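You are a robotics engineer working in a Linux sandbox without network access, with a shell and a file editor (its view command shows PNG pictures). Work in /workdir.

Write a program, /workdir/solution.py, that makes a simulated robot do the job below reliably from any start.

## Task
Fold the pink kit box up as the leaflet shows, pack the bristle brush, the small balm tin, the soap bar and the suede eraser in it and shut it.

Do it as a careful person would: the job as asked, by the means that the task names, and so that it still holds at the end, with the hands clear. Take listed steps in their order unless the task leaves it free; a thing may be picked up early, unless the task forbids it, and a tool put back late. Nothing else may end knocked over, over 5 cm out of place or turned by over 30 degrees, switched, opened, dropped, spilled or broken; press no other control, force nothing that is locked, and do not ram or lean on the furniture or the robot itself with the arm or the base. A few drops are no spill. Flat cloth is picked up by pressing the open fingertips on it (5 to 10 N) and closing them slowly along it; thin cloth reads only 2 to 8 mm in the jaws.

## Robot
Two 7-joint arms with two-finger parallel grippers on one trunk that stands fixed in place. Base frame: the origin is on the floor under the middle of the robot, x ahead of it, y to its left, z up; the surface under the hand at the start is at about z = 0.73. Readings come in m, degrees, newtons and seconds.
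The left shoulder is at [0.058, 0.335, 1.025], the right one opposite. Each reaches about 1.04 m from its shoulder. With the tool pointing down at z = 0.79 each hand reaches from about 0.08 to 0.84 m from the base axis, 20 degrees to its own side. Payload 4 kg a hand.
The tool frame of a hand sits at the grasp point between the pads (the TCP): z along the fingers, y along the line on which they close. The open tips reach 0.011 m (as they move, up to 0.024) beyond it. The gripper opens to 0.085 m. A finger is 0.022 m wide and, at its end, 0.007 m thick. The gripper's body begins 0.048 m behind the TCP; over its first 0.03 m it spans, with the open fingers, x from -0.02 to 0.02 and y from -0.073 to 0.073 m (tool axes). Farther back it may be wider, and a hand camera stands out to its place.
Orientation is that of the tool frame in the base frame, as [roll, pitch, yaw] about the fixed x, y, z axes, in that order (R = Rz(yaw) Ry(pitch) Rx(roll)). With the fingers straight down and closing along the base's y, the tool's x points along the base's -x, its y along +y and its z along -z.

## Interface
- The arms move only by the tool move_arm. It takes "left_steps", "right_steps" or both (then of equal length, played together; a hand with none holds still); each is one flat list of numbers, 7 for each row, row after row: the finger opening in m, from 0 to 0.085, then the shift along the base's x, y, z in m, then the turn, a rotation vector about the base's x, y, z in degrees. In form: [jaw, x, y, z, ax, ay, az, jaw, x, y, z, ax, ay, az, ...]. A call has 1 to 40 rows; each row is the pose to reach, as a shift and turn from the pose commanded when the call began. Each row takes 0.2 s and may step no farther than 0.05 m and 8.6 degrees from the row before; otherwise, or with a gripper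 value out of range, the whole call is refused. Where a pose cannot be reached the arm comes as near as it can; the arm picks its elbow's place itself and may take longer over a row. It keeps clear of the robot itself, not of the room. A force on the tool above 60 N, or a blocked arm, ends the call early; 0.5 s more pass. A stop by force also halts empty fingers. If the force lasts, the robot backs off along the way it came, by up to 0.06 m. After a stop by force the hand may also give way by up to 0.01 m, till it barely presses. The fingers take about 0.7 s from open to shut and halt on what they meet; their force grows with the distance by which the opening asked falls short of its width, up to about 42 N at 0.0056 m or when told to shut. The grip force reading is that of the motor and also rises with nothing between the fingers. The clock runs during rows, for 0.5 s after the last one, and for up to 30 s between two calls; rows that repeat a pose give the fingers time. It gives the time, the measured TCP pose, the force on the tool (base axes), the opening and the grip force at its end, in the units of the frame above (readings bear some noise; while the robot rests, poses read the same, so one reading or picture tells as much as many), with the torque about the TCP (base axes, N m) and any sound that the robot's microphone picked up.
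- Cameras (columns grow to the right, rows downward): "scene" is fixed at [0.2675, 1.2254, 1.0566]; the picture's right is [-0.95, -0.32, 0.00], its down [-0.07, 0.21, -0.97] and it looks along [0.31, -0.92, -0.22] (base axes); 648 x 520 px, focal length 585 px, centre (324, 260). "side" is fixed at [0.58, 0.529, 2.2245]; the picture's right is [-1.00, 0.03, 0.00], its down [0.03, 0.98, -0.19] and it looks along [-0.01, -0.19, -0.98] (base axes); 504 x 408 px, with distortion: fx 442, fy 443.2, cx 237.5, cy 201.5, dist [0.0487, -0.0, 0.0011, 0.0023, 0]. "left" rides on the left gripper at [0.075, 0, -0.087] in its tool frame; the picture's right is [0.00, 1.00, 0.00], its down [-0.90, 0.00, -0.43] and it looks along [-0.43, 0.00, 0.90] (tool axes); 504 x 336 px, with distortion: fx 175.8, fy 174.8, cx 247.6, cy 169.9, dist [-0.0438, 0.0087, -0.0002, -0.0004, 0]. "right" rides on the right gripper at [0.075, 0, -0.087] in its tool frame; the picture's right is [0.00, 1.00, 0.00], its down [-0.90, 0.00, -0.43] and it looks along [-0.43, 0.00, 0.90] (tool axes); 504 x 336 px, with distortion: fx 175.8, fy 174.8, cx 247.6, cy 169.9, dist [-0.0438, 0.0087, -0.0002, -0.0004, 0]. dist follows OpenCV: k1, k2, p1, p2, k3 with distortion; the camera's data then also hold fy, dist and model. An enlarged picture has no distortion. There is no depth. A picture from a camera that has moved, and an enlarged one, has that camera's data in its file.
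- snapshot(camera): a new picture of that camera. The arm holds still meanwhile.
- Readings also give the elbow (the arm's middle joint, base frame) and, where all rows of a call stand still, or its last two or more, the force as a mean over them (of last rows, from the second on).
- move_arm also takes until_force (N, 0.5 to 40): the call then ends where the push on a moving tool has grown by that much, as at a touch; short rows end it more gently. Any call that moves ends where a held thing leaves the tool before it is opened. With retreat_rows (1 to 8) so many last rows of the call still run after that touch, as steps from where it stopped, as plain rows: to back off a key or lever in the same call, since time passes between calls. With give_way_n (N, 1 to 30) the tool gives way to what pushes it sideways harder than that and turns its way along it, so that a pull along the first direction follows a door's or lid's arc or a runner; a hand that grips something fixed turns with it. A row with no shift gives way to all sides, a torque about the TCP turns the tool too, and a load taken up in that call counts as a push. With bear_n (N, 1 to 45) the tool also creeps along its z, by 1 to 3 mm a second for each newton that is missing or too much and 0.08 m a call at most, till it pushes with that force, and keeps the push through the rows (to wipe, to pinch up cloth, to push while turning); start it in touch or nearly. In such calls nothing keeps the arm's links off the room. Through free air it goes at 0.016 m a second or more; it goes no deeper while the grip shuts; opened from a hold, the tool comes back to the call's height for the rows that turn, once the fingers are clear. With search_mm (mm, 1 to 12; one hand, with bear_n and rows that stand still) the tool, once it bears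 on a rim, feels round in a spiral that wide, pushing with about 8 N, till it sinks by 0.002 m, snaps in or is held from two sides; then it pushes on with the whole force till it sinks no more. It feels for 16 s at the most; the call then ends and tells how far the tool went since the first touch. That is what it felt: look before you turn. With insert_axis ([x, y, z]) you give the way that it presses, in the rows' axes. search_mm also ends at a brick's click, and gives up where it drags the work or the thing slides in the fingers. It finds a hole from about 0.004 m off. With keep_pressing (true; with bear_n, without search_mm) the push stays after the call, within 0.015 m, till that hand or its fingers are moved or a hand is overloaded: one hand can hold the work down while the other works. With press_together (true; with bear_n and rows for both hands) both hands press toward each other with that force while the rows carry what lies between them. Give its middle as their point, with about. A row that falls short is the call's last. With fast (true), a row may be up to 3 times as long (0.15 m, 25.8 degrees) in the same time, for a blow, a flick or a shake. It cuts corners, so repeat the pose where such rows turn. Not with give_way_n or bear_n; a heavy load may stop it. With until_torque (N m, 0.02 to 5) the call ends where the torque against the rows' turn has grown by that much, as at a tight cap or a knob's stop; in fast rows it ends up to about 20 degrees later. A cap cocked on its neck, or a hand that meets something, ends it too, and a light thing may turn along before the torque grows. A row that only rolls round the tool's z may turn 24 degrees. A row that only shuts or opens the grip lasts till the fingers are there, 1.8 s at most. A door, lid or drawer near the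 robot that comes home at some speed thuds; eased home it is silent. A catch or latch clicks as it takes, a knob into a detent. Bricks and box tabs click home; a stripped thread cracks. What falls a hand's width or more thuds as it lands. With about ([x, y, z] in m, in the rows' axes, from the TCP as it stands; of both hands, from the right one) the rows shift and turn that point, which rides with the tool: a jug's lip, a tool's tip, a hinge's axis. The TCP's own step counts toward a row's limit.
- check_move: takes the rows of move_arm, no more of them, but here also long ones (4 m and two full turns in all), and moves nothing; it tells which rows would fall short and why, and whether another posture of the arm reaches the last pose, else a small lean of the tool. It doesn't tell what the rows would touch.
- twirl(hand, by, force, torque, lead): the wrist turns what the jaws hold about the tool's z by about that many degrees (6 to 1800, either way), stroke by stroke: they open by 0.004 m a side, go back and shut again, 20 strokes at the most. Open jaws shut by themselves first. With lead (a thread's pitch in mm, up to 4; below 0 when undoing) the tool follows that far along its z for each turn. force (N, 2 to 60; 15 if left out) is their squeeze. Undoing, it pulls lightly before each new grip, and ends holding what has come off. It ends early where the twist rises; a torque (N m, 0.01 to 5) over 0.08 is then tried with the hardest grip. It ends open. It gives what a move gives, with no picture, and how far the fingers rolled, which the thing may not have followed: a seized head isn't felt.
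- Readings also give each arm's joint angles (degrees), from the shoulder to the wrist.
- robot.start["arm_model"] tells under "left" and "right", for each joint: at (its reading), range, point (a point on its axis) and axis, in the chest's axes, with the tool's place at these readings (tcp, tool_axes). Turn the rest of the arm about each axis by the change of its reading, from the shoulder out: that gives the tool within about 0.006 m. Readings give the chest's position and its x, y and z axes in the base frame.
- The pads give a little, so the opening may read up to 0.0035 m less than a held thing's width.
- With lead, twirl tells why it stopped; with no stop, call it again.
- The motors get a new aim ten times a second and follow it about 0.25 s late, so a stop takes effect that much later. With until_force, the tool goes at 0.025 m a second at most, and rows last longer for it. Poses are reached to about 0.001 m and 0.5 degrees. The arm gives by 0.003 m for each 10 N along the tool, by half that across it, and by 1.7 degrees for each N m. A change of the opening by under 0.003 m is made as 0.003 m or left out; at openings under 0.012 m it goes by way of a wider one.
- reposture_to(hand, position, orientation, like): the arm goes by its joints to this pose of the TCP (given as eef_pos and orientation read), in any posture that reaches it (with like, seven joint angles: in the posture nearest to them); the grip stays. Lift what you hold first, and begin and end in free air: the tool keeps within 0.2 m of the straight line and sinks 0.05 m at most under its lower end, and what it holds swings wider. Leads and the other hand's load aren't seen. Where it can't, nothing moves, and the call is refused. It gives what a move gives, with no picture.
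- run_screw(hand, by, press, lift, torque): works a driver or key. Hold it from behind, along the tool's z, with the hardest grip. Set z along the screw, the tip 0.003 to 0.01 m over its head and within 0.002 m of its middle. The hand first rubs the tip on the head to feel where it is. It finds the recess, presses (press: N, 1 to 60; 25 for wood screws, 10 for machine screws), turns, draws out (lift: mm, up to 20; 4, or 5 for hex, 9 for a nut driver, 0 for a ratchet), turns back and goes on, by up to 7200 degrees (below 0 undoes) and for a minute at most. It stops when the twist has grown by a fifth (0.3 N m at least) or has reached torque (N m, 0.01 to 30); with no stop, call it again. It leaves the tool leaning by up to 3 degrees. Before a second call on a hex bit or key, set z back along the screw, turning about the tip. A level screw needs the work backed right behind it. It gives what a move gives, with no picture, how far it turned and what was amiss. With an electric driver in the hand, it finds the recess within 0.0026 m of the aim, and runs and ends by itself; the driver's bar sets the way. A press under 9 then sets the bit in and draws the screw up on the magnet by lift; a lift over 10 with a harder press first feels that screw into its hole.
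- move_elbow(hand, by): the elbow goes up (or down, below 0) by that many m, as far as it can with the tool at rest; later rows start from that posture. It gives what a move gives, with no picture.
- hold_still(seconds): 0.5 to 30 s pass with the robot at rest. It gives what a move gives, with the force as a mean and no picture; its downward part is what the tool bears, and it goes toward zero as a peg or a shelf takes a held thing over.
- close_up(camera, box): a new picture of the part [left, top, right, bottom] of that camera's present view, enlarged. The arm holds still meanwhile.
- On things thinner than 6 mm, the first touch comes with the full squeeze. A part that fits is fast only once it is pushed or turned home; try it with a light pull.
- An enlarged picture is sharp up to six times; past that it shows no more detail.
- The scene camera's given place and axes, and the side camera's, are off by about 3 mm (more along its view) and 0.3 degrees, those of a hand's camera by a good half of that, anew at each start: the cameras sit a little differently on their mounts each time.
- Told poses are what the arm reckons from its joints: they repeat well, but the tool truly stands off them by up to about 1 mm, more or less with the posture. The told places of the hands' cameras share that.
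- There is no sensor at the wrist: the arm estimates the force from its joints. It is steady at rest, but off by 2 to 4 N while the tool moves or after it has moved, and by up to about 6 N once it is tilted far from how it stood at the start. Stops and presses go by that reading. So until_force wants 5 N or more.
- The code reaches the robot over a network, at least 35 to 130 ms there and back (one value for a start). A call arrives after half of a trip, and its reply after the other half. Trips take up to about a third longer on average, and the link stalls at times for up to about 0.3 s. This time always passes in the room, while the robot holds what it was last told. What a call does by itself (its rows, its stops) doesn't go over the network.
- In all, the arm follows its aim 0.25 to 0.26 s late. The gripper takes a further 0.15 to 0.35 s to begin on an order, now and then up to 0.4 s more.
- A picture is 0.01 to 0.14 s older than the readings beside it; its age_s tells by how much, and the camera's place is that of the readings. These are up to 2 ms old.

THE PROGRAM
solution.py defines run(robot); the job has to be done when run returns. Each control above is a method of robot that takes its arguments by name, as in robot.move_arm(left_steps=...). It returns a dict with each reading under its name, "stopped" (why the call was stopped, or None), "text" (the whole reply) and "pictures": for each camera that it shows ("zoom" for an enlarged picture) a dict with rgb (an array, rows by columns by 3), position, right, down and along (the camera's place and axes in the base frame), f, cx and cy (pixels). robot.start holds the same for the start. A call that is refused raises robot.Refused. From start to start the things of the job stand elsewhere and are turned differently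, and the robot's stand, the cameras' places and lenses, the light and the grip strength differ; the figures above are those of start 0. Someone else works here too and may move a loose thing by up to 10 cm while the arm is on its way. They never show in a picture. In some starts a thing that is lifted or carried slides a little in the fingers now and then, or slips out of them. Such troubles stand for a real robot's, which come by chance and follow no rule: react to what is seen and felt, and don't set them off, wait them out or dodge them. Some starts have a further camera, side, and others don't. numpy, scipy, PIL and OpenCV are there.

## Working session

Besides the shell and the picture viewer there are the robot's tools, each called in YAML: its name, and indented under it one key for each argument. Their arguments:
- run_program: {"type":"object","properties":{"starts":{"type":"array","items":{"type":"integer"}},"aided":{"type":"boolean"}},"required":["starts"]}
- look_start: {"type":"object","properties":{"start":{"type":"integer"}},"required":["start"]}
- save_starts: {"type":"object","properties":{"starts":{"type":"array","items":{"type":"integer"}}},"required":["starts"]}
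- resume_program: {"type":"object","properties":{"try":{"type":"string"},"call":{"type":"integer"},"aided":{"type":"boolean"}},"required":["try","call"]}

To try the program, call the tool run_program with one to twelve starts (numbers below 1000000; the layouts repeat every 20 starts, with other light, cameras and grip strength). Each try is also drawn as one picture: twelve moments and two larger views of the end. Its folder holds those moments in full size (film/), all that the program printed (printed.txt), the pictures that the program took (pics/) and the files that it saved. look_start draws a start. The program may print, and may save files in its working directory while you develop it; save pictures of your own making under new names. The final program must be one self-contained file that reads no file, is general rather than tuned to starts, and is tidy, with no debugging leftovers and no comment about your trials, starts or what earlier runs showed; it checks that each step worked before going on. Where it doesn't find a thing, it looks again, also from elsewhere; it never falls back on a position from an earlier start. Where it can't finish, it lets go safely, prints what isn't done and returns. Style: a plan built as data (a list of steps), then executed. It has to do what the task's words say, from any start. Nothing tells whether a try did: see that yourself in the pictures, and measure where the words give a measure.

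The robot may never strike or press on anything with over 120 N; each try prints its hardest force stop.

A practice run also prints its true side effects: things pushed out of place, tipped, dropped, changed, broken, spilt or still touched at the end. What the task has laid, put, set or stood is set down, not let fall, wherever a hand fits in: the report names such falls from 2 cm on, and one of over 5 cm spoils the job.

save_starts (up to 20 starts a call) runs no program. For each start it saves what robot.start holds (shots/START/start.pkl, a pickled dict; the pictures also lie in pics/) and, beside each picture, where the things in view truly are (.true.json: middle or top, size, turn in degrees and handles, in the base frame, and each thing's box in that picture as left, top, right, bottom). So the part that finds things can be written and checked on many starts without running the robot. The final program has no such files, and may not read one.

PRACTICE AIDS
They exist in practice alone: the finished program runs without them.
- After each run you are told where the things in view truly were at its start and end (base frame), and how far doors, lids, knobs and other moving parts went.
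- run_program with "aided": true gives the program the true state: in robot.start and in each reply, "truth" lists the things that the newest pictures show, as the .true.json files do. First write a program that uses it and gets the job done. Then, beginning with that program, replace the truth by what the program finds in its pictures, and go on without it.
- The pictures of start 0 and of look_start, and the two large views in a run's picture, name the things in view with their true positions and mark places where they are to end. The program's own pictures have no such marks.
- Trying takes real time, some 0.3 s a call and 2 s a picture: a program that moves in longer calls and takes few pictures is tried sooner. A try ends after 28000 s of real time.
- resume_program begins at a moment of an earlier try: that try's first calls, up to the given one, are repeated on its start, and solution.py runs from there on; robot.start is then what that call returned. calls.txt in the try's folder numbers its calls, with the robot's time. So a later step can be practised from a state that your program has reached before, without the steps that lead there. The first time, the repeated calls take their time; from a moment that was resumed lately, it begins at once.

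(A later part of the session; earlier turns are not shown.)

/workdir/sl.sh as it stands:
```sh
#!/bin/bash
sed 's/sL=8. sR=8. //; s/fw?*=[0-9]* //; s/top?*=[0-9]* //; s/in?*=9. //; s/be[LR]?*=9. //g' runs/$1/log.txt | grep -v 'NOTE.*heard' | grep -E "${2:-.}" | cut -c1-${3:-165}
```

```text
truly, parts that move: pink kit box front wall turns from 90 (shut) to 0 (open) degrees: -0 at the start, -0.1 to 90.7 on the way, 89.4 at the end; pink kit box right side turns from 90 (shut) to 0 (open) degrees: 0 at the start, 0 to 137 on the way, 89.5 at the end; pink kit box wall top turns from 90 (shut) to 0 (open) degrees: -0 at the start, -0 to 87.5 on the way, 86.1 at the end; pink kit box back wall turns from 90 (shut) to 0 (open) degrees: -0 at the start, -3.2 to 90.5 on the way, 90.4 at the end; pink kit box left side turns from 90 (shut) to 0 (open) degrees: 0 at the start, 0 to 137.5 on the way, 89.6 at the end; pink kit box right front ear turns from 90 (shut) to 0 (open) degrees: -0 at the start, -4.3 to 172 on the way, 89.6 at the end; pink kit box inner wall turns from 90 (shut) to 0 (open) degrees: 0 at the start, 0 to 138.2 on the way, 93.1 at the end; pink kit box right back ear turns from 90 (shut) to 0 (open) degrees: 0 at the start, -4.2 to 172 on the way, 89.8 at the end
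pack the soap bar: a finger met something at the soap bar
The box is folded, packed and shut.

start 154: the program ran to its end; ended at 632 s after 334 calls; force stops 1, the hardest at 60 N; side effects: none; picture: runs/082_start154/film.png
truly, at the start (base frame, m): pink kit box middle [0.458, 0.115, 0.731], turned -85.0 degrees; bristle brush middle [0.505, -0.21, 0.749], turned -90.0 degrees; pink kit box inside top [0.459, 0.116, 0.733], turned -85.0 degrees; small balm tin middle [0.43, -0.145, 0.748], turned -90.0 degrees; soap bar middle [0.425, -0.238, 0.748], turned -86.0 degrees; suede eraser middle [0.352, -0.18, 0.747], turned -95.0 degrees; pink kit box back wall middle [0.559, 0.124, 0.731], turned to -0.0 degrees (shut 90.0, open 0.0); pink kit box left back ear middle [0.548, 0.239, 0.731], turned to 0.0 degrees (shut 90.0, open 0.0); pink kit box left side middle [0.448, 0.231, 0.731], turned to 0.0 degrees (shut 90.0, open 0.0); pink kit box lid middle [0.654, 0.132, 0.731], turned to 0.0 degrees (shut 90.0, open 0.0); pink kit box right back ear middle [0.568, 0.008, 0.731], turned to 0.0 degrees (shut 90.0, open 0.0); pink kit box left lid wing middle [0.649, 0.237, 0.731], turned to 0.0 degrees (shut 90.0, open 0.0); pink kit box right side middle [0.467, 0.0, 0.731], turned to 0.0 degrees (shut 90.0, open 0.0); pink kit box front wall middle [0.357, 0.107, 0.731], turned to -0.0 degrees (shut 90.0, open 0.0); pink kit box right lid wing middle [0.666, 0.027, 0.731], turned to 0.0 degrees (shut 90.0, open 0.0); pink kit box left front ear middle [0.346, 0.223, 0.731], turned to -0.0 degrees (shut 90.0, open 0.0)
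truly, at the end (base frame, m): pink kit box middle [0.437, 0.112, 0.731], turned -84.0 degrees; bristle brush middle [0.465, 0.149, 0.743], turned -84.0 degrees; pink kit box inside top [0.439, 0.112, 0.733], turned -84.0 degrees; small balm tin middle [0.408, 0.145, 0.742], turned -91.0 degrees; soap bar middle [0.421, 0.071, 0.742], turned -84.0 degrees; suede eraser middle [0.474, 0.069, 0.741], turned -84.0 degrees; pink kit box right lid wing middle [0.449, 0.025, 0.758], turned to 87.8 degrees (shut 90.0, open 0.0); pink kit box right back ear middle [0.517, 0.056, 0.756], turned to 89.7 degrees (shut 90.0, open 0.0); pink kit box left lid wing middle [0.431, 0.199, 0.758], turned to 87.8 degrees (shut 90.0, open 0.0); pink kit box left back ear middle [0.504, 0.183, 0.756], turned to 89.7 degrees (shut 90.0, open 0.0); pink kit box right side middle [0.447, 0.021, 0.756], turned to 89.5 degrees (shut 90.0, open 0.0); pink kit box left side middle [0.428, 0.203, 0.756], turned to 89.5 degrees (shut 90.0, open 0.0); pink kit box lid middle [0.442, 0.112, 0.777], turned to 92.4 degrees (shut 90.0, open 0.0); pink kit box back wall middle [0.513, 0.12, 0.756], turned to 90.2 degrees (shut 90.0, open 0.0); pink kit box wall top middle [0.364, 0.104, 0.781], turned to 85.8 degrees (shut 90.0, open 0.0); pink kit box right front ear middle [0.371, 0.042, 0.756], turned to 89.6 degrees (shut 90.0, open 0.0)
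truly, parts that move: pink kit box back wall turns from 90 (shut) to 0 (open) degrees: -0 at the start, -2.8 to 90.6 on the way, 90.2 at the end; pink kit box left back ear turns from 90 (shut) to 0 (open) degrees: 0 at the start, -4.9 to 172 on the way, 89.7 at the end; pink kit box left side turns from 90 (shut) to 0 (open) degrees: 0 at the start, 0 to 137.3 on the way, 89.5 at the end; pink kit box lid turns from 90 (shut) to 0 (open) degrees: 0 at the start, 0 to 92.4 on the way, 92.4 at the end; pink kit box right back ear turns from 90 (shut) to 0 (open) degrees: 0 at the start, -4.5 to 172 on the way, 89.7 at the end; pink kit box left lid wing turns from 90 (shut) to 0 (open) degrees: 0 at the start, 0 to 93.9 on the way, 87.8 at the end; pink kit box right side turns from 90 (shut) to 0 (open) degrees: 0 at the start, 0 to 137.1 on the way, 89.5 at the end; pink kit box front wall turns from 90 (shut) to 0 (open) degrees: -0 at the start, -0.1 to 90.7 on the way, 89.4 at the end
fold the lid's left wing: stopped in row 9 (left hand): the force on the tool passed its limit at 60 N (the readings are from after the stop); the commanded pose is now the measured one
fold the lid's left wing: the left wing stands at -1 degrees
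The box is folded, packed and shut.

start 155: the program ran to its end; ended at 624 s after 324 calls; force stops 0; side effects: none; picture: runs/082_start155/film.png
truly, at the start (base frame, m): pink kit box middle [0.439, 0.159, 0.731], turned -92.0 degrees; bristle brush middle [0.505, -0.16, 0.749], turned -90.0 degrees; pink kit box inside top [0.441, 0.159, 0.733], turned -92.0 degrees; small balm tin middle [0.43, -0.095, 0.748], turned -90.0 degrees; soap bar middle [0.425, -0.188, 0.748], turned -86.0 degrees; suede eraser middle [0.352, -0.13, 0.747], turned -95.0 degrees; goods board middle [0.43, -0.14, 0.734], turned -90.0 degrees; pink kit box front wall middle [0.338, 0.163, 0.731], turned to -0.0 degrees (shut 90.0, open 0.0); pink kit box back wall middle [0.54, 0.156, 0.731], turned to -0.0 degrees (shut 90.0, open 0.0); pink kit box right side middle [0.435, 0.043, 0.731], turned to 0.0 degrees (shut 90.0, open 0.0); pink kit box wall top middle [0.31, 0.163, 0.731], turned to -0.0 degrees (shut 90.0, open 0.0); pink kit box left side middle [0.443, 0.275, 0.731], turned to 0.0 degrees (shut 90.0, open 0.0); pink kit box right front ear middle [0.333, 0.047, 0.731], turned to -0.0 degrees (shut 90.0, open 0.0); pink kit box right back ear middle [0.536, 0.04, 0.731], turned to 0.0 degrees (shut 90.0, open 0.0); pink kit box inner wall middle [0.282, 0.164, 0.731], turned to 0.0 degrees (shut 90.0, open 0.0); pink kit box left front ear middle [0.34, 0.279, 0.731], turned to -0.0 degrees (shut 90.0, open 0.0)
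truly, at the end (base frame, m): pink kit box middle [0.435, 0.163, 0.731], turned -93.0 degrees; bristle brush middle [0.47, 0.193, 0.743], turned -92.0 degrees; pink kit box inside top [0.437, 0.163, 0.733], turned -93.0 degrees; small balm tin middle [0.414, 0.201, 0.742], turned -91.0 degrees; soap bar middle [0.415, 0.123, 0.742], turned -92.0 degrees; suede eraser middle [0.467, 0.115, 0.741], turned -92.0 degrees; pink kit box left lid wing middle [0.442, 0.25, 0.758], turned to 87.8 degrees (shut 90.0, open 0.0); pink kit box left back ear middle [0.511, 0.224, 0.756], turned to 91.5 degrees (shut 90.0, open 0.0); pink kit box right lid wing middle [0.434, 0.075, 0.758], turned to 87.8 degrees (shut 90.0, open 0.0); pink kit box right back ear middle [0.506, 0.095, 0.756], turned to 89.8 degrees (shut 90.0, open 0.0); pink kit box left side middle [0.439, 0.254, 0.756], turned to 89.5 degrees (shut 90.0, open 0.0); pink kit box right side middle [0.431, 0.071, 0.756], turned to 89.5 degrees (shut 90.0, open 0.0); pink kit box lid middle [0.44, 0.162, 0.777], turned to 92.3 degrees (shut 90.0, open 0.0); pink kit box back wall middle [0.512, 0.159, 0.756], turned to 90.3 degrees (shut 90.0, open 0.0); pink kit box wall top middle [0.362, 0.166, 0.781], turned to 86.8 degrees (shut 90.0, open 0.0); pink kit box left front ear middle [0.365, 0.228, 0.756], turned to 89.6 degrees (shut 90.0, open 0.0)
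truly, parts that move: pink kit box front wall turns from 90 (shut) to 0 (open) degrees: -0 at the start, -0.1 to 90.7 on the way, 89.4 at the end; pink kit box back wall turns from 90 (shut) to 0 (open) degrees: -0 at the start, -2.5 to 90.5 on the way, 90.3 at the end; pink kit box right side turns from 90 (shut) to 0 (open) degrees: 0 at the start, 0 to 135.1 on the way, 89.5 at the end; pink kit box wall top turns from 90 (shut) to 0 (open) degrees: -0 at the start, -0 to 88.1 on the way, 86.8 at the end; pink kit box left side turns from 90 (shut) to 0 (open) degrees: 0 at the start, 0 to 136.8 on the way, 89.5 at the end; pink kit box right front ear turns from 90 (shut) to 0 (open) degrees: -0 at the start, -1.4 to 172 on the way, 89.8 at the end; pink kit box right back ear turns from 90 (shut) to 0 (open) degrees: 0 at the start, -1.4 to 172 on the way, 89.8 at the end; pink kit box inner wall turns from 90 (shut) to 0 (open) degrees: 0 at the start, 0 to 136.6 on the way, 92.4 at the end
The box is folded, packed and shut.

start 156: the program ran to its end; ended at 603 s after 326 calls; force stops 0; side effects: none; picture: runs/082_start156/film.png
truly, at the start (base frame, m): pink kit box middle [0.435, 0.155, 0.731], turned -90.0 degrees; bristle brush middle [0.505, -0.16, 0.749], turned -90.0 degrees; pink kit box inside top [0.437, 0.155, 0.733], turned -90.0 degrees; small balm tin middle [0.43, -0.095, 0.748], turned -90.0 degrees; soap bar middle [0.425, -0.188, 0.748], turned -86.0 degrees; suede eraser middle [0.352, -0.13, 0.747], turned -95.0 degrees; pink kit box back wall middle [0.537, 0.155, 0.731], turned to -0.0 degrees (shut 90.0, open 0.0); pink kit box left back ear middle [0.536, 0.271, 0.731], turned to 0.0 degrees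 (shut 90.0, open 0.0); pink kit box lid middle [0.633, 0.155, 0.731], turned to 0.0 degrees (shut 90.0, open 0.0); pink kit box left side middle [0.435, 0.271, 0.731], turned to 0.0 degrees (shut 90.0, open 0.0); pink kit box right back ear middle [0.536, 0.039, 0.731], turned to 0.0 degrees (shut 90.0, open 0.0); pink kit box left lid wing middle [0.636, 0.261, 0.731], turned to 0.0 degrees (shut 90.0, open 0.0); pink kit box right side middle [0.435, 0.039, 0.731], turned to 0.0 degrees (shut 90.0, open 0.0); pink kit box right lid wing middle [0.636, 0.05, 0.731], turned to 0.0 degrees (shut 90.0, open 0.0); pink kit box front wall middle [0.334, 0.155, 0.731], turned to -0.0 degrees (shut 90.0, open 0.0); goods board middle [0.43, -0.14, 0.734], turned -90.0 degrees
truly, at the end (base frame, m): pink kit box middle [0.425, 0.154, 0.731], turned -91.0 degrees; bristle brush middle [0.457, 0.186, 0.743], turned -90.0 degrees; pink kit box inside top [0.427, 0.154, 0.733], turned -91.0 degrees; small balm tin middle [0.4, 0.19, 0.742], turned -91.0 degrees; soap bar middle [0.403, 0.114, 0.742], turned -90.0 degrees; suede eraser middle [0.455, 0.109, 0.741], turned -91.0 degrees; pink kit box right lid wing middle [0.426, 0.066, 0.758], turned to 87.8 degrees (shut 90.0, open 0.0); pink kit box left lid wing middle [0.429, 0.242, 0.758], turned to 87.8 degrees (shut 90.0, open 0.0); pink kit box right back ear middle [0.496, 0.089, 0.756], turned to 92.2 degrees (shut 90.0, open 0.0); pink kit box left back ear middle [0.498, 0.217, 0.756], turned to 92.1 degrees (shut 90.0, open 0.0); pink kit box right side middle [0.424, 0.063, 0.756], turned to 89.6 degrees (shut 90.0, open 0.0); pink kit box left side middle [0.427, 0.246, 0.756], turned to 89.6 degrees (shut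 90.0, open 0.0); pink kit box lid middle [0.43, 0.154, 0.777], turned to 92.2 degrees (shut 90.0, open 0.0); pink kit box back wall middle [0.502, 0.153, 0.756], turned to 90.4 degrees (shut 90.0, open 0.0); pink kit box wall top middle [0.352, 0.155, 0.781], turned to 85.8 degrees (shut 90.0, open 0.0); pink kit box left front ear middle [0.353, 0.218, 0.756], turned to 89.6 degrees (shut 90.0, open 0.0)
truly, parts that move: pink kit box back wall turns from 90 (shut) to 0 (open) degrees: -0 at the start, -2.1 to 90.6 on the way, 90.4 at the end; pink kit box left back ear turns from 90 (shut) to 0 (open) degrees: 0 at the start, -4.3 to 172 on the way, 92.1 at the end; pink kit box lid turns from 90 (shut) to 0 (open) degrees: 0 at the start, 0 to 92.2 on the way, 92.2 at the end; pink kit box left side turns from 90 (shut) to 0 (open) degrees: 0 at the start, 0 to 137 on the way, 89.6 at the end; pink kit box right back ear turns from 90 (shut) to 0 (open) degrees: 0 at the start, -4.4 to 172 on the way, 92.2 at the end; pink kit box left lid wing turns from 90 (shut) to 0 (open) degrees: 0 at the start, 0 to 94.3 on the way, 87.8 at the end; pink kit box right side turns from 90 (shut) to 0 (open) degrees: 0 at the start, 0 to 137 on the way, 89.6 at the end; pink kit box right lid wing turns from 90 (shut) to 0 (open) degrees: 0 at the start, 0 to 94.7 on the way, 87.8 at the end
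The box is folded, packed and shut.

start 157: the program ran to its end; ended at 668 s after 347 calls; force stops 0; side effects: none; picture: runs/082_start157/film.png
truly, at the start (base frame, m): pink kit box middle [0.435, 0.155, 0.731], turned -90.0 degrees; bristle brush middle [0.505, -0.16, 0.749], turned -90.0 degrees; pink kit box inside top [0.437, 0.155, 0.733], turned -90.0 degrees; small balm tin middle [0.43, -0.095, 0.748], turned -90.0 degrees; soap bar middle [0.425, -0.188, 0.748], turned -86.0 degrees; suede eraser middle [0.352, -0.13, 0.747], turned -95.0 degrees; pink kit box back wall middle [0.537, 0.155, 0.731], turned to -0.0 degrees (shut 90.0, open 0.0); pink kit box left back ear middle [0.536, 0.271, 0.731], turned to 0.0 degrees (shut 90.0, open 0.0); pink kit box lid middle [0.633, 0.155, 0.731], turned to 0.0 degrees (shut 90.0, open 0.0); pink kit box right back ear middle [0.536, 0.039, 0.731], turned to 0.0 degrees (shut 90.0, open 0.0); pink kit box left side middle [0.435, 0.271, 0.731], turned to 0.0 degrees (shut 90.0, open 0.0); pink kit box left lid wing middle [0.636, 0.261, 0.731], turned to 0.0 degrees (shut 90.0, open 0.0); pink kit box right side middle [0.435, 0.039, 0.731], turned to 0.0 degrees (shut 90.0, open 0.0); pink kit box right lid wing middle [0.636, 0.049, 0.731], turned to 0.0 degrees (shut 90.0, open 0.0); pink kit box front wall middle [0.334, 0.155, 0.731], turned to -0.0 degrees (shut 90.0, open 0.0); goods board middle [0.43, -0.14, 0.734], turned -90.0 degrees
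truly, at the end (base frame, m): pink kit box middle [0.44, 0.148, 0.731], turned -86.0 degrees; bristle brush middle [0.47, 0.182, 0.743], turned -87.0 degrees; pink kit box inside top [0.442, 0.148, 0.733], turned -86.0 degrees; small balm tin middle [0.414, 0.183, 0.742], turned -88.0 degrees; soap bar middle [0.422, 0.106, 0.742], turned -86.0 degrees; suede eraser middle [0.475, 0.104, 0.741], turned -87.0 degrees; pink kit box left lid wing middle [0.438, 0.236, 0.758], turned to 87.8 degrees (shut 90.0, open 0.0); pink kit box left back ear middle [0.509, 0.217, 0.756], turned to 89.5 degrees (shut 90.0, open 0.0); pink kit box right lid wing middle [0.449, 0.061, 0.758], turned to 87.8 degrees (shut 90.0, open 0.0); pink kit box right back ear middle [0.517, 0.089, 0.756], turned to 89.5 degrees (shut 90.0, open 0.0); pink kit box left side middle [0.434, 0.24, 0.756], turned to 89.6 degrees (shut 90.0, open 0.0); pink kit box lid middle [0.446, 0.149, 0.777], turned to 93.8 degrees (shut 90.0, open 0.0); pink kit box right side middle [0.445, 0.057, 0.756], turned to 89.6 degrees (shut 90.0, open 0.0); pink kit box back wall middle [0.517, 0.153, 0.756], turned to 88.8 degrees (shut 90.0, open 0.0); pink kit box wall top middle [0.366, 0.144, 0.781], turned to 86.1 degrees (shut 90.0, open 0.0); pink kit box left front ear middle [0.363, 0.206, 0.756], turned to 89.6 degrees (shut 90.0, open 0.0)
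truly, parts that move: pink kit box back wall turns from 90 (shut) to 0 (open) degrees: -0 at the start, -2.9 to 90.6 on the way, 88.8 at the end; pink kit box left back ear turns from 90 (shut) to 0 (open) degrees: 0 at the start, -4.7 to 172 on the way, 89.5 at the end; pink kit box lid turns from 90 (shut) to 0 (open) degrees: 0 at the start, 0 to 93.9 on the way, 93.8 at the end; pink kit box right back ear turns from 90 (shut) to 0 (open) degrees: 0 at the start, -4.2 to 172 on the way, 89.5 at the end; pink kit box left side turns from 90 (shut) to 0 (open) degrees: 0 at the start, 0 to 137.3 on the way, 89.6 at the end; pink kit box left lid wing turns from 90 (shut) to 0 (open) degrees: 0 at the start, 0 to 95.4 on the way, 87.8 at the end; pink kit box right side turns from 90 (shut) to 0 (open) degrees: 0 at the start, 0 to 136.9 on the way, 89.6 at the end; pink kit box right lid wing turns from 90 (shut) to 0 (open) degrees: 0 at the start, 0 to 94.4 on the way, 87.8 at the end
lower the lid with its wings inside: the right wing stands at 51 degrees
The box is folded, packed and shut.

start 158: the program ran to its end; ended at 737 s after 375 calls; force stops 0; side effects: none; picture: runs/082_start158/film.png
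truly, at the start (base frame, m): pink kit box middle [0.456, 0.162, 0.731], turned -94.0 degrees; bristle brush middle [0.505, -0.16, 0.749], turned -90.0 degrees; pink kit box inside top [0.457, 0.162, 0.733], turned -94.0 degrees; small balm tin middle [0.43, -0.095, 0.748], turned -90.0 degrees; soap bar middle [0.425, -0.188, 0.748], turned -86.0 degrees; suede eraser middle [0.352, -0.13, 0.747], turned -95.0 degrees; goods board middle [0.43, -0.14, 0.734], turned -90.0 degrees; pink kit box front wall middle [0.355, 0.169, 0.731], turned to -0.0 degrees (shut 90.0, open 0.0); pink kit box right side middle [0.447, 0.046, 0.731], turned to 0.0 degrees (shut 90.0, open 0.0); pink kit box wall top middle [0.327, 0.171, 0.731], turned to -0.0 degrees (shut 90.0, open 0.0); pink kit box back wall middle [0.557, 0.154, 0.731], turned to -0.0 degrees (shut 90.0, open 0.0); pink kit box right front ear middle [0.345, 0.054, 0.731], turned to -0.0 degrees (shut 90.0, open 0.0); pink kit box left side middle [0.464, 0.278, 0.731], turned to 0.0 degrees (shut 90.0, open 0.0); pink kit box inner wall middle [0.299, 0.173, 0.731], turned to 0.0 degrees (shut 90.0, open 0.0); pink kit box right back ear middle [0.548, 0.039, 0.731], turned to 0.0 degrees (shut 90.0, open 0.0); pink kit box left front ear middle [0.362, 0.285, 0.731], turned to -0.0 degrees (shut 90.0, open 0.0)
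truly, at the end (base frame, m): pink kit box middle [0.453, 0.168, 0.731], turned -89.0 degrees; bristle brush middle [0.489, 0.216, 0.743], turned -90.0 degrees; pink kit box inside top [0.455, 0.168, 0.733], turned -89.0 degrees; small balm tin middle [0.427, 0.204, 0.742], turned -86.0 degrees; soap bar middle [0.431, 0.127, 0.742], turned -89.0 degrees; suede eraser middle [0.484, 0.121, 0.741], turned -89.0 degrees; pink kit box left lid wing middle [0.451, 0.256, 0.779], turned to 87.3 degrees (shut 90.0, open 0.0); pink kit box right lid wing middle [0.453, 0.08, 0.779], turned to 87.3 degrees (shut 90.0, open 0.0); pink kit box lid middle [0.459, 0.168, 0.796], turned to 76.7 degrees (shut 90.0, open 0.0); pink kit box left back ear middle [0.524, 0.233, 0.756], turned to 92.7 degrees (shut 90.0, open 0.0); pink kit box left side middle [0.452, 0.26, 0.756], turned to 88.9 degrees (shut 90.0, open 0.0); pink kit box right side middle [0.454, 0.076, 0.756], turned to 88.9 degrees (shut 90.0, open 0.0); pink kit box right back ear middle [0.525, 0.104, 0.756], turned to 93.0 degrees (shut 90.0, open 0.0); pink kit box lid flap middle [0.388, 0.167, 0.792], turned to 97.4 degrees (shut 90.0, open 0.0); pink kit box back wall middle [0.529, 0.169, 0.756], turned to 90.5 degrees (shut 90.0, open 0.0); pink kit box wall top middle [0.379, 0.167, 0.781], turned to 85.3 degrees (shut 90.0, open 0.0)
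truly, parts that move: pink kit box front wall turns from 90 (shut) to 0 (open) degrees: -0 at the start, -0 to 90.7 on the way, 89.4 at the end; pink kit box right side turns from 90 (shut) to 0 (open) degrees: 0 at the start, 0 to 137.5 on the way, 88.9 at the end; pink kit box wall top turns from 90 (shut) to 0 (open) degrees: -0 at the start, -0 to 87.8 on the way, 85.3 at the end; pink kit box back wall turns from 90 (shut) to 0 (open) degrees: -0 at the start, -2.7 to 90.6 on the way, 90.5 at the end; pink kit box right front ear turns from 90 (shut) to 0 (open) degrees: -0 at the start, -5.3 to 172 on the way, 89.6 at the end; pink kit box left side turns from 90 (shut) to 0 (open) degrees: 0 at the start, 0 to 137.3 on the way, 88.9 at the end; pink kit box inner wall turns from 90 (shut) to 0 (open) degrees: 0 at the start, 0 to 135.3 on the way, 93.8 at the end; pink kit box right back ear turns from 90 (shut) to 0 (open) degrees: 0 at the start, -5.2 to 172 on the way, 93 at the end
shut the lid with its flap tucked in: the lid stands at 78 degrees
shut the lid with its flap tucked in: the lid stands at 78 degrees
shut the lid with its flap tucked in: the lid stands at 79 degrees
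shut the lid with its flap tucked in: the lid stands at 79 degrees
Stopped: the lid stands at 79 degrees. Not done: shut the lid with its flap tucked in; press the front wall home.

start 159: the program ran to its end; ended at 595 s after 325 calls; force stops 0; side effects: none; picture: runs/082_start159/film.png
truly, at the start (base frame, m): pink kit box middle [0.435, 0.155, 0.731], turned -90.0 degrees; bristle brush middle [0.505, -0.16, 0.749], turned -90.0 degrees; pink kit box inside top [0.437, 0.155, 0.733], turned -90.0 degrees; small balm tin middle [0.43, -0.095, 0.748], turned -90.0 degrees; soap bar middle [0.425, -0.188, 0.748], turned -86.0 degrees; suede eraser middle [0.352, -0.13, 0.747], turned -95.0 degrees; pink kit box left side middle [0.435, 0.271, 0.731], turned to 0.0 degrees (shut 90.0, open 0.0); pink kit box front wall middle [0.334, 0.155, 0.731], turned to -0.0 degrees (shut 90.0, open 0.0); pink kit box wall top middle [0.306, 0.155, 0.731], turned to -0.0 degrees (shut 90.0, open 0.0); pink kit box left front ear middle [0.333, 0.271, 0.731], turned to -0.0 degrees (shut 90.0, open 0.0); goods board middle [0.43, -0.14, 0.734], turned -90.0 degrees; pink kit box back wall middle [0.537, 0.155, 0.731], turned to -0.0 degrees (shut 90.0, open 0.0); pink kit box left back ear middle [0.536, 0.271, 0.731], turned to 0.0 degrees (shut 90.0, open 0.0); pink kit box inner wall middle [0.279, 0.155, 0.731], turned to 0.0 degrees (shut 90.0, open 0.0); pink kit box right side middle [0.435, 0.039, 0.731], turned to 0.0 degrees (shut 90.0, open 0.0); pink kit box right front ear middle [0.333, 0.039, 0.731], turned to -0.0 degrees (shut 90.0, open 0.0)
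truly, at the end (base frame, m): pink kit box middle [0.431, 0.154, 0.731], turned -91.0 degrees; bristle brush middle [0.463, 0.185, 0.743], turned -91.0 degrees; pink kit box inside top [0.433, 0.154, 0.733], turned -91.0 degrees; small balm tin middle [0.407, 0.191, 0.742], turned -91.0 degrees; soap bar middle [0.41, 0.114, 0.742], turned -92.0 degrees; suede eraser middle [0.462, 0.108, 0.741], turned -91.0 degrees; pink kit box right lid wing middle [0.432, 0.066, 0.758], turned to 87.8 degrees (shut 90.0, open 0.0); pink kit box right back ear middle [0.503, 0.088, 0.756], turned to 89.8 degrees (shut 90.0, open 0.0); pink kit box left lid wing middle [0.435, 0.241, 0.758], turned to 87.8 degrees (shut 90.0, open 0.0); pink kit box left back ear middle [0.505, 0.217, 0.756], turned to 89.8 degrees (shut 90.0, open 0.0); pink kit box right side middle [0.43, 0.062, 0.756], turned to 89.5 degrees (shut 90.0, open 0.0); pink kit box lid middle [0.436, 0.154, 0.777], turned to 92.3 degrees (shut 90.0, open 0.0); pink kit box left side middle [0.432, 0.245, 0.756], turned to 89.5 degrees (shut 90.0, open 0.0); pink kit box back wall middle [0.508, 0.153, 0.756], turned to 90.3 degrees (shut 90.0, open 0.0); pink kit box wall top middle [0.358, 0.155, 0.781], turned to 86.9 degrees (shut 90.0, open 0.0); pink kit box right front ear middle [0.357, 0.092, 0.756], turned to 89.6 degrees (shut 90.0, open 0.0)
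truly, parts that move: pink kit box left side turns from 90 (shut) to 0 (open) degrees: 0 at the start, 0 to 137 on the way, 89.5 at the end; pink kit box front wall turns from 90 (shut) to 0 (open) degrees: -0 at the start, -0.1 to 90.7 on the way, 89.4 at the end; pink kit box wall top turns from 90 (shut) to 0 (open) degrees: -0 at the start, -0 to 88.4 on the way, 86.9 at the end; pink kit box left front ear turns from 90 (shut) to 0 (open) degrees: -0 at the start, -4.1 to 172 on the way, 89.6 at the end; pink kit box back wall turns from 90 (shut) to 0 (open) degrees: -0 at the start, -2.4 to 90.7 on the way, 90.3 at the end; pink kit box left back ear turns from 90 (shut) to 0 (open) degrees: 0 at the start, -4.1 to 172 on the way, 89.8 at the end; pink kit box inner wall turns from 90 (shut) to 0 (open) degrees: 0 at the start, 0 to 137.6 on the way, 92.2 at the end; pink kit box right side turns from 90 (shut) to 0 (open) degrees: 0 at the start, 0 to 136.8 on the way, 89.5 at the end
The box is folded, packed and shut.

start 160: the program ran to its end; ended at 610 s after 328 calls; force stops 0; side effects: none; picture: runs/082_start160/film.png
truly, at the start (base frame, m): pink kit box middle [0.499, 0.218, 0.731], turned -90.0 degrees; bristle brush middle [0.555, -0.11, 0.749], turned -90.0 degrees; pink kit box inside top [0.501, 0.218, 0.733], turned -90.0 degrees; small balm tin middle [0.48, -0.045, 0.748], turned -90.0 degrees; soap bar middle [0.475, -0.138, 0.748], turned -86.0 degrees; suede eraser middle [0.402, -0.08, 0.747], turned -95.0 degrees; pink kit box back wall middle [0.6, 0.218, 0.731], turned to -0.0 degrees (shut 90.0, open 0.0); pink kit box front wall middle [0.398, 0.219, 0.731], turned to -0.0 degrees (shut 90.0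, open 0.0); pink kit box right side middle [0.498, 0.102, 0.731], turned to 0.0 degrees (shut 90.0, open 0.0); pink kit box left side middle [0.5, 0.335, 0.731], turned to 0.0 degrees (shut 90.0, open 0.0); pink kit box wall top middle [0.37, 0.219, 0.731], turned to -0.0 degrees (shut 90.0, open 0.0); goods board middle [0.48, -0.09, 0.734], turned -90.0 degrees; pink kit box right back ear middle [0.599, 0.102, 0.731], turned to 0.0 degrees (shut 90.0, open 0.0); pink kit box right front ear middle [0.396, 0.103, 0.731], turned to -0.0 degrees (shut 90.0, open 0.0); pink kit box left back ear middle [0.6, 0.334, 0.731], turned to 0.0 degrees (shut 90.0, open 0.0); pink kit box inner wall middle [0.342, 0.219, 0.731], turned to 0.0 degrees (shut 90.0, open 0.0)
truly, at the end (base frame, m): pink kit box middle [0.442, 0.222, 0.731], turned -92.0 degrees; bristle brush middle [0.474, 0.255, 0.743], turned -92.0 degrees; pink kit box inside top [0.443, 0.222, 0.733], turned -92.0 degrees; small balm tin middle [0.42, 0.26, 0.742], turned -92.0 degrees; soap bar middle [0.419, 0.185, 0.742], turned -92.0 degrees; suede eraser middle [0.472, 0.175, 0.741], turned -93.0 degrees; pink kit box right lid wing middle [0.441, 0.134, 0.758], turned to 87.8 degrees (shut 90.0, open 0.0); pink kit box right back ear middle [0.512, 0.155, 0.756], turned to 89.8 degrees (shut 90.0, open 0.0); pink kit box left lid wing middle [0.448, 0.309, 0.758], turned to 87.8 degrees (shut 90.0, open 0.0); pink kit box left back ear middle [0.517, 0.283, 0.756], turned to 91.3 degrees (shut 90.0, open 0.0); pink kit box right side middle [0.438, 0.13, 0.756], turned to 89.5 degrees (shut 90.0, open 0.0); pink kit box lid middle [0.446, 0.221, 0.777], turned to 92.3 degrees (shut 90.0, open 0.0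); pink kit box left side middle [0.445, 0.313, 0.756], turned to 89.5 degrees (shut 90.0, open 0.0); pink kit box back wall middle [0.518, 0.219, 0.756], turned to 90.3 degrees (shut 90.0, open 0.0); pink kit box wall top middle [0.368, 0.224, 0.781], turned to 85.9 degrees (shut 90.0, open 0.0); pink kit box right front ear middle [0.366, 0.162, 0.756], turned to 89.6 degrees (shut 90.0, open 0.0)
truly, parts that move: pink kit box back wall turns from 90 (shut) to 0 (open) degrees: -0 at the start, -2.8 to 90.6 on the way, 90.3 at the end; pink kit box front wall turns from 90 (shut) to 0 (open) degrees: -0 at the start, -0.1 to 90.7 on the way, 89.4 at the end; pink kit box right side turns from 90 (shut) to 0 (open) degrees: 0 at the start, 0 to 136.9 on the way, 89.5 at the end; pink kit box left side turns from 90 (shut) to 0 (open) degrees: 0 at the start, 0 to 136.9 on the way, 89.5 at the end; pink kit box wall top turns from 90 (shut) to 0 (open) degrees: -0 at the start, -0 to 87.3 on the way, 85.9 at the end; pink kit box right back ear turns from 90 (shut) to 0 (open) degrees: 0 at the start, -3.9 to 172 on the way, 89.8 at the end; pink kit box right front ear turns from 90 (shut) to 0 (open) degrees: -0 at the start, -3.9 to 172 on the way, 89.6 at the end; pink kit box left back ear turns from 90 (shut) to 0 (open) degrees: 0 at the start, -4.1 to 172 on the way, 91.3 at the end
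The box is folded, packed and shut.

start 169: the program ran to its end; ended at 682 s after 352 calls; force stops 0; side effects: none; picture: runs/082_start169/film.png
truly, at the start (base frame, m): pink kit box middle [0.562, 0.262, 0.731], turned -92.0 degrees; bristle brush middle [0.605, -0.06, 0.749], turned -90.0 degrees; pink kit box inside top [0.563, 0.262, 0.733], turned -92.0 degrees; small balm tin middle [0.53, 0.005, 0.748], turned -90.0 degrees; soap bar middle [0.525, -0.088, 0.748], turned -86.0 degrees; suede eraser middle [0.452, -0.03, 0.747], turned -95.0 degrees; pink kit box front wall middle [0.46, 0.266, 0.731], turned to -0.0 degrees (shut 90.0, open 0.0); pink kit box right front ear middle [0.455, 0.15, 0.731], turned to -0.0 degrees (shut 90.0, open 0.0); pink kit box wall top middle [0.432, 0.267, 0.731], turned to -0.0 degrees (shut 90.0, open 0.0); pink kit box right side middle [0.558, 0.146, 0.731], turned to 0.0 degrees (shut 90.0, open 0.0); pink kit box inner wall middle [0.405, 0.267, 0.731], turned to 0.0 degrees (shut 90.0, open 0.0); pink kit box left front ear middle [0.463, 0.382, 0.731], turned to -0.0 degrees (shut 90.0, open 0.0); pink kit box back wall middle [0.663, 0.259, 0.731], turned to -0.0 degrees (shut 90.0, open 0.0); pink kit box left side middle [0.565, 0.378, 0.731], turned to 0.0 degrees (shut 90.0, open 0.0); pink kit box right back ear middle [0.658, 0.143, 0.731], turned to 0.0 degrees (shut 90.0, open 0.0); goods board middle [0.53, -0.04, 0.734], turned -90.0 degrees
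truly, at the end (base frame, m): pink kit box middle [0.437, 0.269, 0.731], turned -90.0 degrees; bristle brush middle [0.467, 0.303, 0.743], turned -90.0 degrees; pink kit box inside top [0.439, 0.269, 0.733], turned -90.0 degrees; small balm tin middle [0.413, 0.306, 0.742], turned -90.0 degrees; soap bar middle [0.416, 0.231, 0.742], turned -90.0 degrees; suede eraser middle [0.469, 0.222, 0.741], turned -90.0 degrees; pink kit box left lid wing middle [0.44, 0.357, 0.758], turned to 87.8 degrees (shut 90.0, open 0.0); pink kit box left back ear middle [0.51, 0.334, 0.756], turned to 91.3 degrees (shut 90.0, open 0.0); pink kit box right lid wing middle [0.44, 0.182, 0.758], turned to 87.8 degrees (shut 90.0, open 0.0); pink kit box right back ear middle [0.51, 0.205, 0.756], turned to 91.3 degrees (shut 90.0, open 0.0); pink kit box left side middle [0.437, 0.361, 0.756], turned to 89.5 degrees (shut 90.0, open 0.0); pink kit box lid middle [0.442, 0.269, 0.777], turned to 92.3 degrees (shut 90.0, open 0.0); pink kit box right side middle [0.438, 0.178, 0.756], turned to 89.5 degrees (shut 90.0, open 0.0); pink kit box back wall middle [0.514, 0.27, 0.756], turned to 90.3 degrees (shut 90.0, open 0.0); pink kit box wall top middle [0.364, 0.269, 0.781], turned to 85.9 degrees (shut 90.0, open 0.0); pink kit box left front ear middle [0.364, 0.331, 0.756], turned to 89.6 degrees (shut 90.0, open 0.0)
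truly, parts that move: pink kit box front wall turns from 90 (shut) to 0 (open) degrees: -0 at the start, -0.1 to 90.6 on the way, 89.4 at the end; pink kit box right front ear turns from 90 (shut) to 0 (open) degrees: -0 at the start, -3.8 to 172 on the way, 89.6 at the end; pink kit box wall top turns from 90 (shut) to 0 (open) degrees: -0 at the start, -0 to 87.4 on the way, 85.9 at the end; pink kit box right side turns from 90 (shut) to 0 (open) degrees: 0 at the start, 0 to 136.6 on the way, 89.5 at the end; pink kit box inner wall turns from 90 (shut) to 0 (open) degrees: 0 at the start, 0 to 139.9 on the way, 93.2 at the end; pink kit box left front ear turns from 90 (shut) to 0 (open) degrees: -0 at the start, -2 to 171.9 on the way, 89.6 at the end; pink kit box back wall turns from 90 (shut) to 0 (open) degrees: -0 at the start, -3.3 to 90.6 on the way, 90.3 at the end; pink kit box left side turns from 90 (shut) to 0 (open) degrees: 0 at the start, 0 to 135.6 on the way, 89.5 at the end
fold the right ears in: the right back ear stands at 76 degrees
The box is folded, packed and shut.
```

```bash
cd /workdir; ./sl.sh 082_start158 '' 200 | sed -n '/== pack suede/,$p' | grep -v 'np.float' | head -70
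```

```text
[286] == pack suede eraser t=538 [436.5 165.1  -3.2] m0.89  err [-0.2 -0.9  0.2] J l66,71,24 r22,127,28
[291] guide: bw=28 lid?=8 wL?=47 wR?=46 flap?=91 box 437,166,-3 |r z52 e2,1,8 F-0,-3,15 J l18,-24,66,-71 r-18,56,42,63
[293] up: bw?=28 lid=40 wL=47 wR=46 flap=91 box 437,166,-3 |l z146 e-0,-0,1 F-0,0,-1 |r z52 e1,1,8 F-0,-3,14
[297] straddle (41, 0): bw?=91 lid=39 wL=81 wR=76 flap=91 box 433,165,-4 |l z122 e0,2,-0 F0,9,1 |r z122 e0,-3,-0 F1,-8,2
[298] straddle (41, 0.006): bw?=91 lid=39 wL=91 wR=88 flap=91 box 433,166,-4 |l z122 e1,4,-0 F-0,11,1 |r z122 e1,-4,-1 F-2,-10,-0
[299] straddle (48, 0.006): bw?=91 lid=55 wL=91 wR=89 flap=91 box 433,166,-4 |l z107 e1,4,1 F0,9,1 |r z107 e1,-3,1 F2,-9,4
[300] straddle (54, 0.006): bw?=91 lid=64 wL=92 wR=89 flap=91 box 433,166,-4 |l z95 e1,4,1 F0,10,2 |r z95 e1,-4,0 F-0,-9,3
[301] straddle (54, -0.015): bw?=91 lid=62 wL=87 wR=87 flap=91 box 433,165,-4 |l z94 e0,0,0 F-2,2,-0 |r z94 e1,-1,0 F2,-4,0
[302] straddle (54, -0.015, 0.04): bw?=91 lid=62 wL=87 wR=87 flap=91 box 433,165,-4 |l z135 e0,0,1 F-1,2,0 |r z134 e0,-1,0 F2,-4,-1
[305] == lower_lid  t=581 [432.8 164.4  -3.8] m0.97 bw=84/86 lid=62/62 wL=81/87 wR=80/87 err [-0.5 -0.7 -0. ] J l42,77,30 r13,125,56
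[311] guide: bw?=86 lid=62 wL=87 wR=87 flap=91 box 433,165,-4 |r z52 e1,3,8 F0,-1,15 J l1,-17,64,-77 r-38,70,53,53
[313] lid 64: bw?=86 lid=64 wL=87 wR=87 flap=91 box 433,165,-4 |l z95 e1,0,2 F1,-1,6 |r z52 e1,3,8 F-0,-2,15
[314] lid 69: bw=90 lid=68 wL=87 wR=87 flap=105 box 433,165,-4 |l z87 e0,0,2 F2,1,4 |r z52 e0,3,8 F-1,-2,15
[315] lid 74: bw=91 lid=72 wL=87 wR=87 flap=110 box 433,165,-4 |l z79 e0,0,2 F-0,1,5 |r z52 e0,3,8 F-1,-2,15
[316] lid 79: bw=91 lid=76 wL=87 wR=87 flap=113 box 433,165,-4 |l z74 e0,-0,4 F0,1,9 |r z52 e0,3,8 F-1,-1,15
[318] lid 84: bw=91 lid=76 wL=87 wR=87 flap=98 box 433,165,-4 |l z74 e0,0,0 F-1,0,4
[322] == shut_lid  t=617 [432.9 164.5  -3.7] m0.98 bw=89/90 lid=78/76 flap=97/98 err [-0.5 -0.5  0.1] J l38,77,17 r37,126,70
   PRINT shut the lid with its flap tucked in: the lid stands at 78 degrees
[328] guide: bw?=90 lid=76 wL=87 wR=87 flap=98 box 440,166,-3 |r z49 e-1,3,10 F-0,-2,16 J l1,-17,64,-76 r-37,70,53,54
[330] lid 64: bw?=90 lid=76 wL=87 wR=87 flap=98 box 440,166,-3 |l z92 e-0,-0,-1 F-1,-0,-0 |r z49 e-1,3,10 F-0,-2,16
[331] lid 69: bw?=90 lid=76 wL=87 wR=87 flap=98 box 440,166,-3 |l z84 e0,0,-2 F1,0,1 |r z49 e-1,3,10 F-0,-2,16
[332] lid 74: bw?=90 lid=76 wL=87 wR=87 flap=98 box 440,166,-3 |l z77 e0,0,-1 F1,1,2 |r z49 e-1,3,10 F-0,-2,16
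[333] lid 79: bw=90 lid=76 wL=87 wR=87 flap=98 box 440,166,-3 |l z74 e1,0,5 F-1,1,12 |r z49 e-1,3,10 F-0,-2,16
[335] lid 84: bw=91 lid=76 wL=87 wR=87 flap=98 box 440,166,-3 |l z75 e0,0,0 F-1,-0,3
[339] == shut_lid  t=655 [440.  165.8  -2.5] m0.97 bw=89/90 lid=78/76 flap=91/98 err [-0.2 -0.5  0. ] J l38,77,17 r37,125,70
   PRINT shut the lid with its flap tucked in: the lid stands at 78 degrees
[345] guide: bw?=90 lid=76 wL=87 wR=87 flap=98 box 447,167,-1 |r z49 e0,4,8 F1,-0,14 J l2,-17,64,-77 r-36,70,51,55
[347] lid 64: bw?=90 lid=76 wL=87 wR=87 flap=97 box 447,167,-1 |l z92 e0,-0,-1 F-0,0,0 |r z49 e0,4,8 F0,-0,14
[348] lid 69: bw?=90 lid=76 wL=87 wR=87 flap=97 box 447,167,-1 |l z84 e-0,0,-1 F0,1,1 |r z49 e0,4,8 F1,-0,13
[349] lid 74: bw=90 lid=76 wL=87 wR=87 flap=97 box 447,167,-1 |l z77 e1,-0,-1 F0,0,2 |r z49 e0,4,8 F1,-0,13
[350] lid 79: bw=90 lid=76 wL=87 wR=87 flap=98 box 447,167,-1 |l z74 e1,-0,5 F-0,-0,11 |r z49 e-0,4,8 F1,-0,13
[352] lid 84: bw=91 lid=76 wL=87 wR=87 flap=98 box 447,167,-1 |l z74 e0,0,0 F-1,0,4
[356] == shut_lid  t=693 [446.1 166.6  -1.1] m0.97 bw=88/90 lid=79/76 flap=91/97 err [-0.8 -0.6 -0.1] J l38,78,18 r37,124,70
   PRINT shut the lid with its flap tucked in: the lid stands at 79 degrees
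[362] guide: bw?=90 lid=76 wL=87 wR=87 flap=98 box 453,168,1 |r z49 e1,3,10 F1,-2,14 J l2,-18,64,-77 r-36,70,50,57
[364] lid 64: bw?=90 lid=76 wL=87 wR=87 flap=97 box 453,168,1 |l z91 e-0,-0,-2 F0,1,1 |r z49 e1,3,10 F1,-2,14
[365] lid 69: bw?=90 lid=76 wL=87 wR=87 flap=97 box 453,168,1 |l z84 e0,-0,-1 F-0,1,-0 |r z49 e1,3,10 F1,-2,14
[366] lid 74: bw=90 lid=76 wL=87 wR=87 flap=97 box 453,168,1 |l z76 e1,0,-1 F0,0,0 |r z49 e1,3,10 F1,-2,14
[367] lid 79: bw=90 lid=77 wL=87 wR=87 flap=97 box 453,168,1 |l z73 e1,0,4 F-0,-1,12 |r z49 e1,3,10 F1,-1,14
[369] lid 84: bw=91 lid=77 wL=87 wR=87 flap=98 box 453,168,1 |l z73 e0,0,0 F-1,0,3
[373] == shut_lid  t=730 [452.4 167.3   0.6] m0.97 bw=89/90 lid=79/77 flap=91/97 err [-0.7 -0.6 -0.2] J l39,78,18 r37,121,70
   PRINT shut the lid with its flap tucked in: the lid stands at 79 degrees
   PRINT Stopped: the lid stands at 79 degrees. Not done: shut the lid with its flap tucked in; press the front wall home.
```

View /workdir/runs/082_start158/film.png

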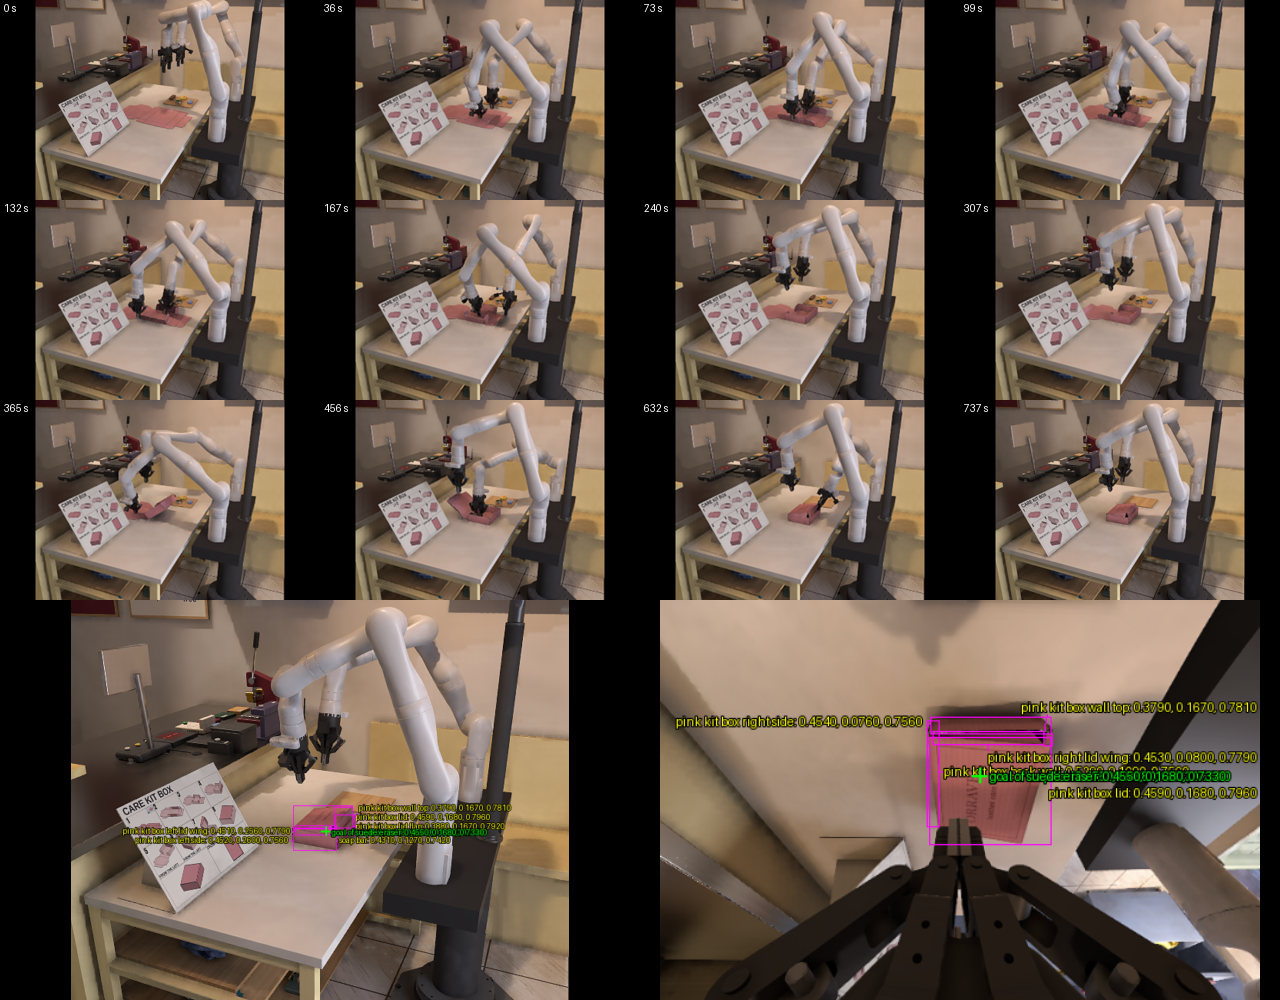

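```bash
cd /workdir; ./sl.sh 082_start158 '' 170 | sed -n '/== fold_flap/,/== pack suede/p' | sed 's/np.float64//g; s/array//g; s/bw.*box/box/' | uniq | head -60; ./sl.sh 082_start158 '' 170 | sed -n '/== pack suede/,$p' | grep np.float | sed 's/np.float64//g; s/array//g' | head -4
```

```text
[230] == fold_flap  t=436 [440.6 158.4  -2.4] m0.98 bw=28/28 lid=8/8 flap=92/91 err [-0.  -0.6  0.5] J l66,71,25 r26,116,37
bristle brush []
[232] seek bristle brush [ 504.4 -160.6] yaw 90 len 80 f0.01 err [-0.6 -0.6] 0
[234] hover bristle brush [ 505.4 -161.6] yaw 90 len 80 f0.08 err [ 0.4 -1.6] 0
   approach bristle brush [(-90, 52)]
[236] touch 8.5: box 441,159,-3 |r z9 e0,0,0 F2,-2,4
[237] grip bristle brush w=28.0 g=23.6: box 441,159,-3 |r z12 e0,1,0 F-0,-2,2
   carry 0.019 57
[239] down: box 439,166,-3 |r z4 e0,0,2 F0,-2,4
[243] == pack bristle brush t=460 [438.9 165.7  -2.8] m0.97  err [-0.1 -0.6  0.4] J l66,72,25 r37,135,25
bristle brush [((0.2), 73, ([ 2., 16.])), ((0.3), 60, ([3., 6.]))]
small balm tin []
[245] seek small balm tin [430.6 -95.2] yaw 135 len 40 f0.02 err [ 0.6 -0.2] 45
[247] hover small balm tin [430.1 -95.7] yaw 90 len 43 f0.12 err [ 0.1 -0.7] 0
   approach small balm tin [(-3, 74), (-33, 74), (27, 74), (-63, 74), (-93, 74), (-123, 74)]
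[249] touch 8.6: box 439,166,-3 |r z9 e0,0,0 F-1,-2,2
[250] grip small balm tin w=49.9 g=20.0: box 439,166,-3 |r z12 e-0,-1,0 F-0,-0,4
   carry 0.019 57
[252] down: box 439,166,-3 |r z6 e0,0,0 F1,-2,3
[256] == pack small balm tin t=487 [438.8 165.6  -2.7] m0.94  err [-0.2 -0.7  0.4] J l66,71,24 r30,116,24
bristle brush [((0.21), 70, ([ 1., 15.])), ((0.2), 69, ([3., 9.]))]
small balm tin [((0.07), 41, ([-0., -2.])), ((0.07), 39, ([ 1., -1.]))]
bristle brush [((0.21), 70, ([ 1., 15.])), ((0.2), 69, ([3., 9.]))]
small balm tin [((0.07), 41, ([-0., -2.])), ((0.07), 39, ([ 1., -1.]))]
soap bar []
[258] seek soap bar [ 426.6 -188.2] yaw 94 len 64 f0.13 err [ 1.6 -0.2] 0
[260] hover soap bar [ 430.2 -212.6] yaw 24 len 45 f0.73 err [  5.2 -24.6] -70
[262] hover soap bar [ 425.8 -187.7] yaw 94 len 64 f0.09 err [0.8 0.3] 0
   approach soap bar [(-86, 64)]
[264] touch 8.7: box 439,166,-3 |r z9 e0,0,0 F-1,-1,2
[265] grip soap bar w=40.0 g=23.3: box 439,166,-3 |r z12 e0,-0,0 F1,-1,2
   carry 0.019 60
[267] down: box 439,166,-3 |r z6 e0,0,0 F1,-1,3
[271] == pack soap bar t=512 [436.5 165.3  -3.1] m0.90  err [-0.1 -0.7  0.3] J l66,71,24 r26,130,27
bristle brush [((0.13), 72, ([ 1., 15.])), ((0.16), 69, ([3., 9.]))]
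small balm tin [((0.1), 42, ([-0., -2.])), ((0.05), 39, ([ 1., -1.]))]
soap bar [((0.15), 70, ([2., 4.])), ((0.05), 62, ([ 3., -1.]))]
bristle brush [((0.13), 72, ([ 1., 15.])), ((0.16), 69, ([3., 9.]))]
small balm tin [((0.1), 42, ([-0., -2.])), ((0.05), 39, ([ 1., -1.]))]
soap bar [((0.15), 70, ([2., 4.])), ((0.05), 62, ([ 3., -1.]))]
suede eraser []
[273] seek suede eraser [ 353.9 -130.8] yaw 87 len 55 f0.09 err [ 1.9 -0.8] 2
[275] hover suede eraser [ 352.9 -152.6] yaw 24 len 29 f1.09 err [  0.9 -22.6] -61
[277] hover suede eraser [ 352.4 -129.9] yaw 85 len 54 f0.04 err [0.4 0.1] 0
   approach suede eraser [(-95, 52)]
[279] touch 8.6: box 437,166,-3 |r z9 e0,0,0 F0,-2,2
[280] grip suede eraser w=28.0 g=25.5: box 437,166,-3 |r z12 e0,-0,0 F0,-2,2
   carry 0.019 1000
[282] down: box 437,166,-3 |r z6 e0,0,0 F1,-1,2
[286] == pack suede eraser t=538 [436.5 165.1  -3.2] m0.89  err [-0.2 -0.9  0.2] J l66,71,24 r22,127,28
bristle brush [((0.16), 72, ([ 2., 15.])), ((0.2), 70, ([3., 9.]))]
small balm tin [((0.07), 41, ([ 0., -2.])), ((0.05), 39, ([ 1., -2.]))]
soap bar [((0.16), 70, ([0., 4.])), ((0.09), 64, ([ 2., -1.]))]
suede eraser [((0.17), 62, ([-2.,  5.])), ((0.16), 58, ([-1., -2.]))]
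```

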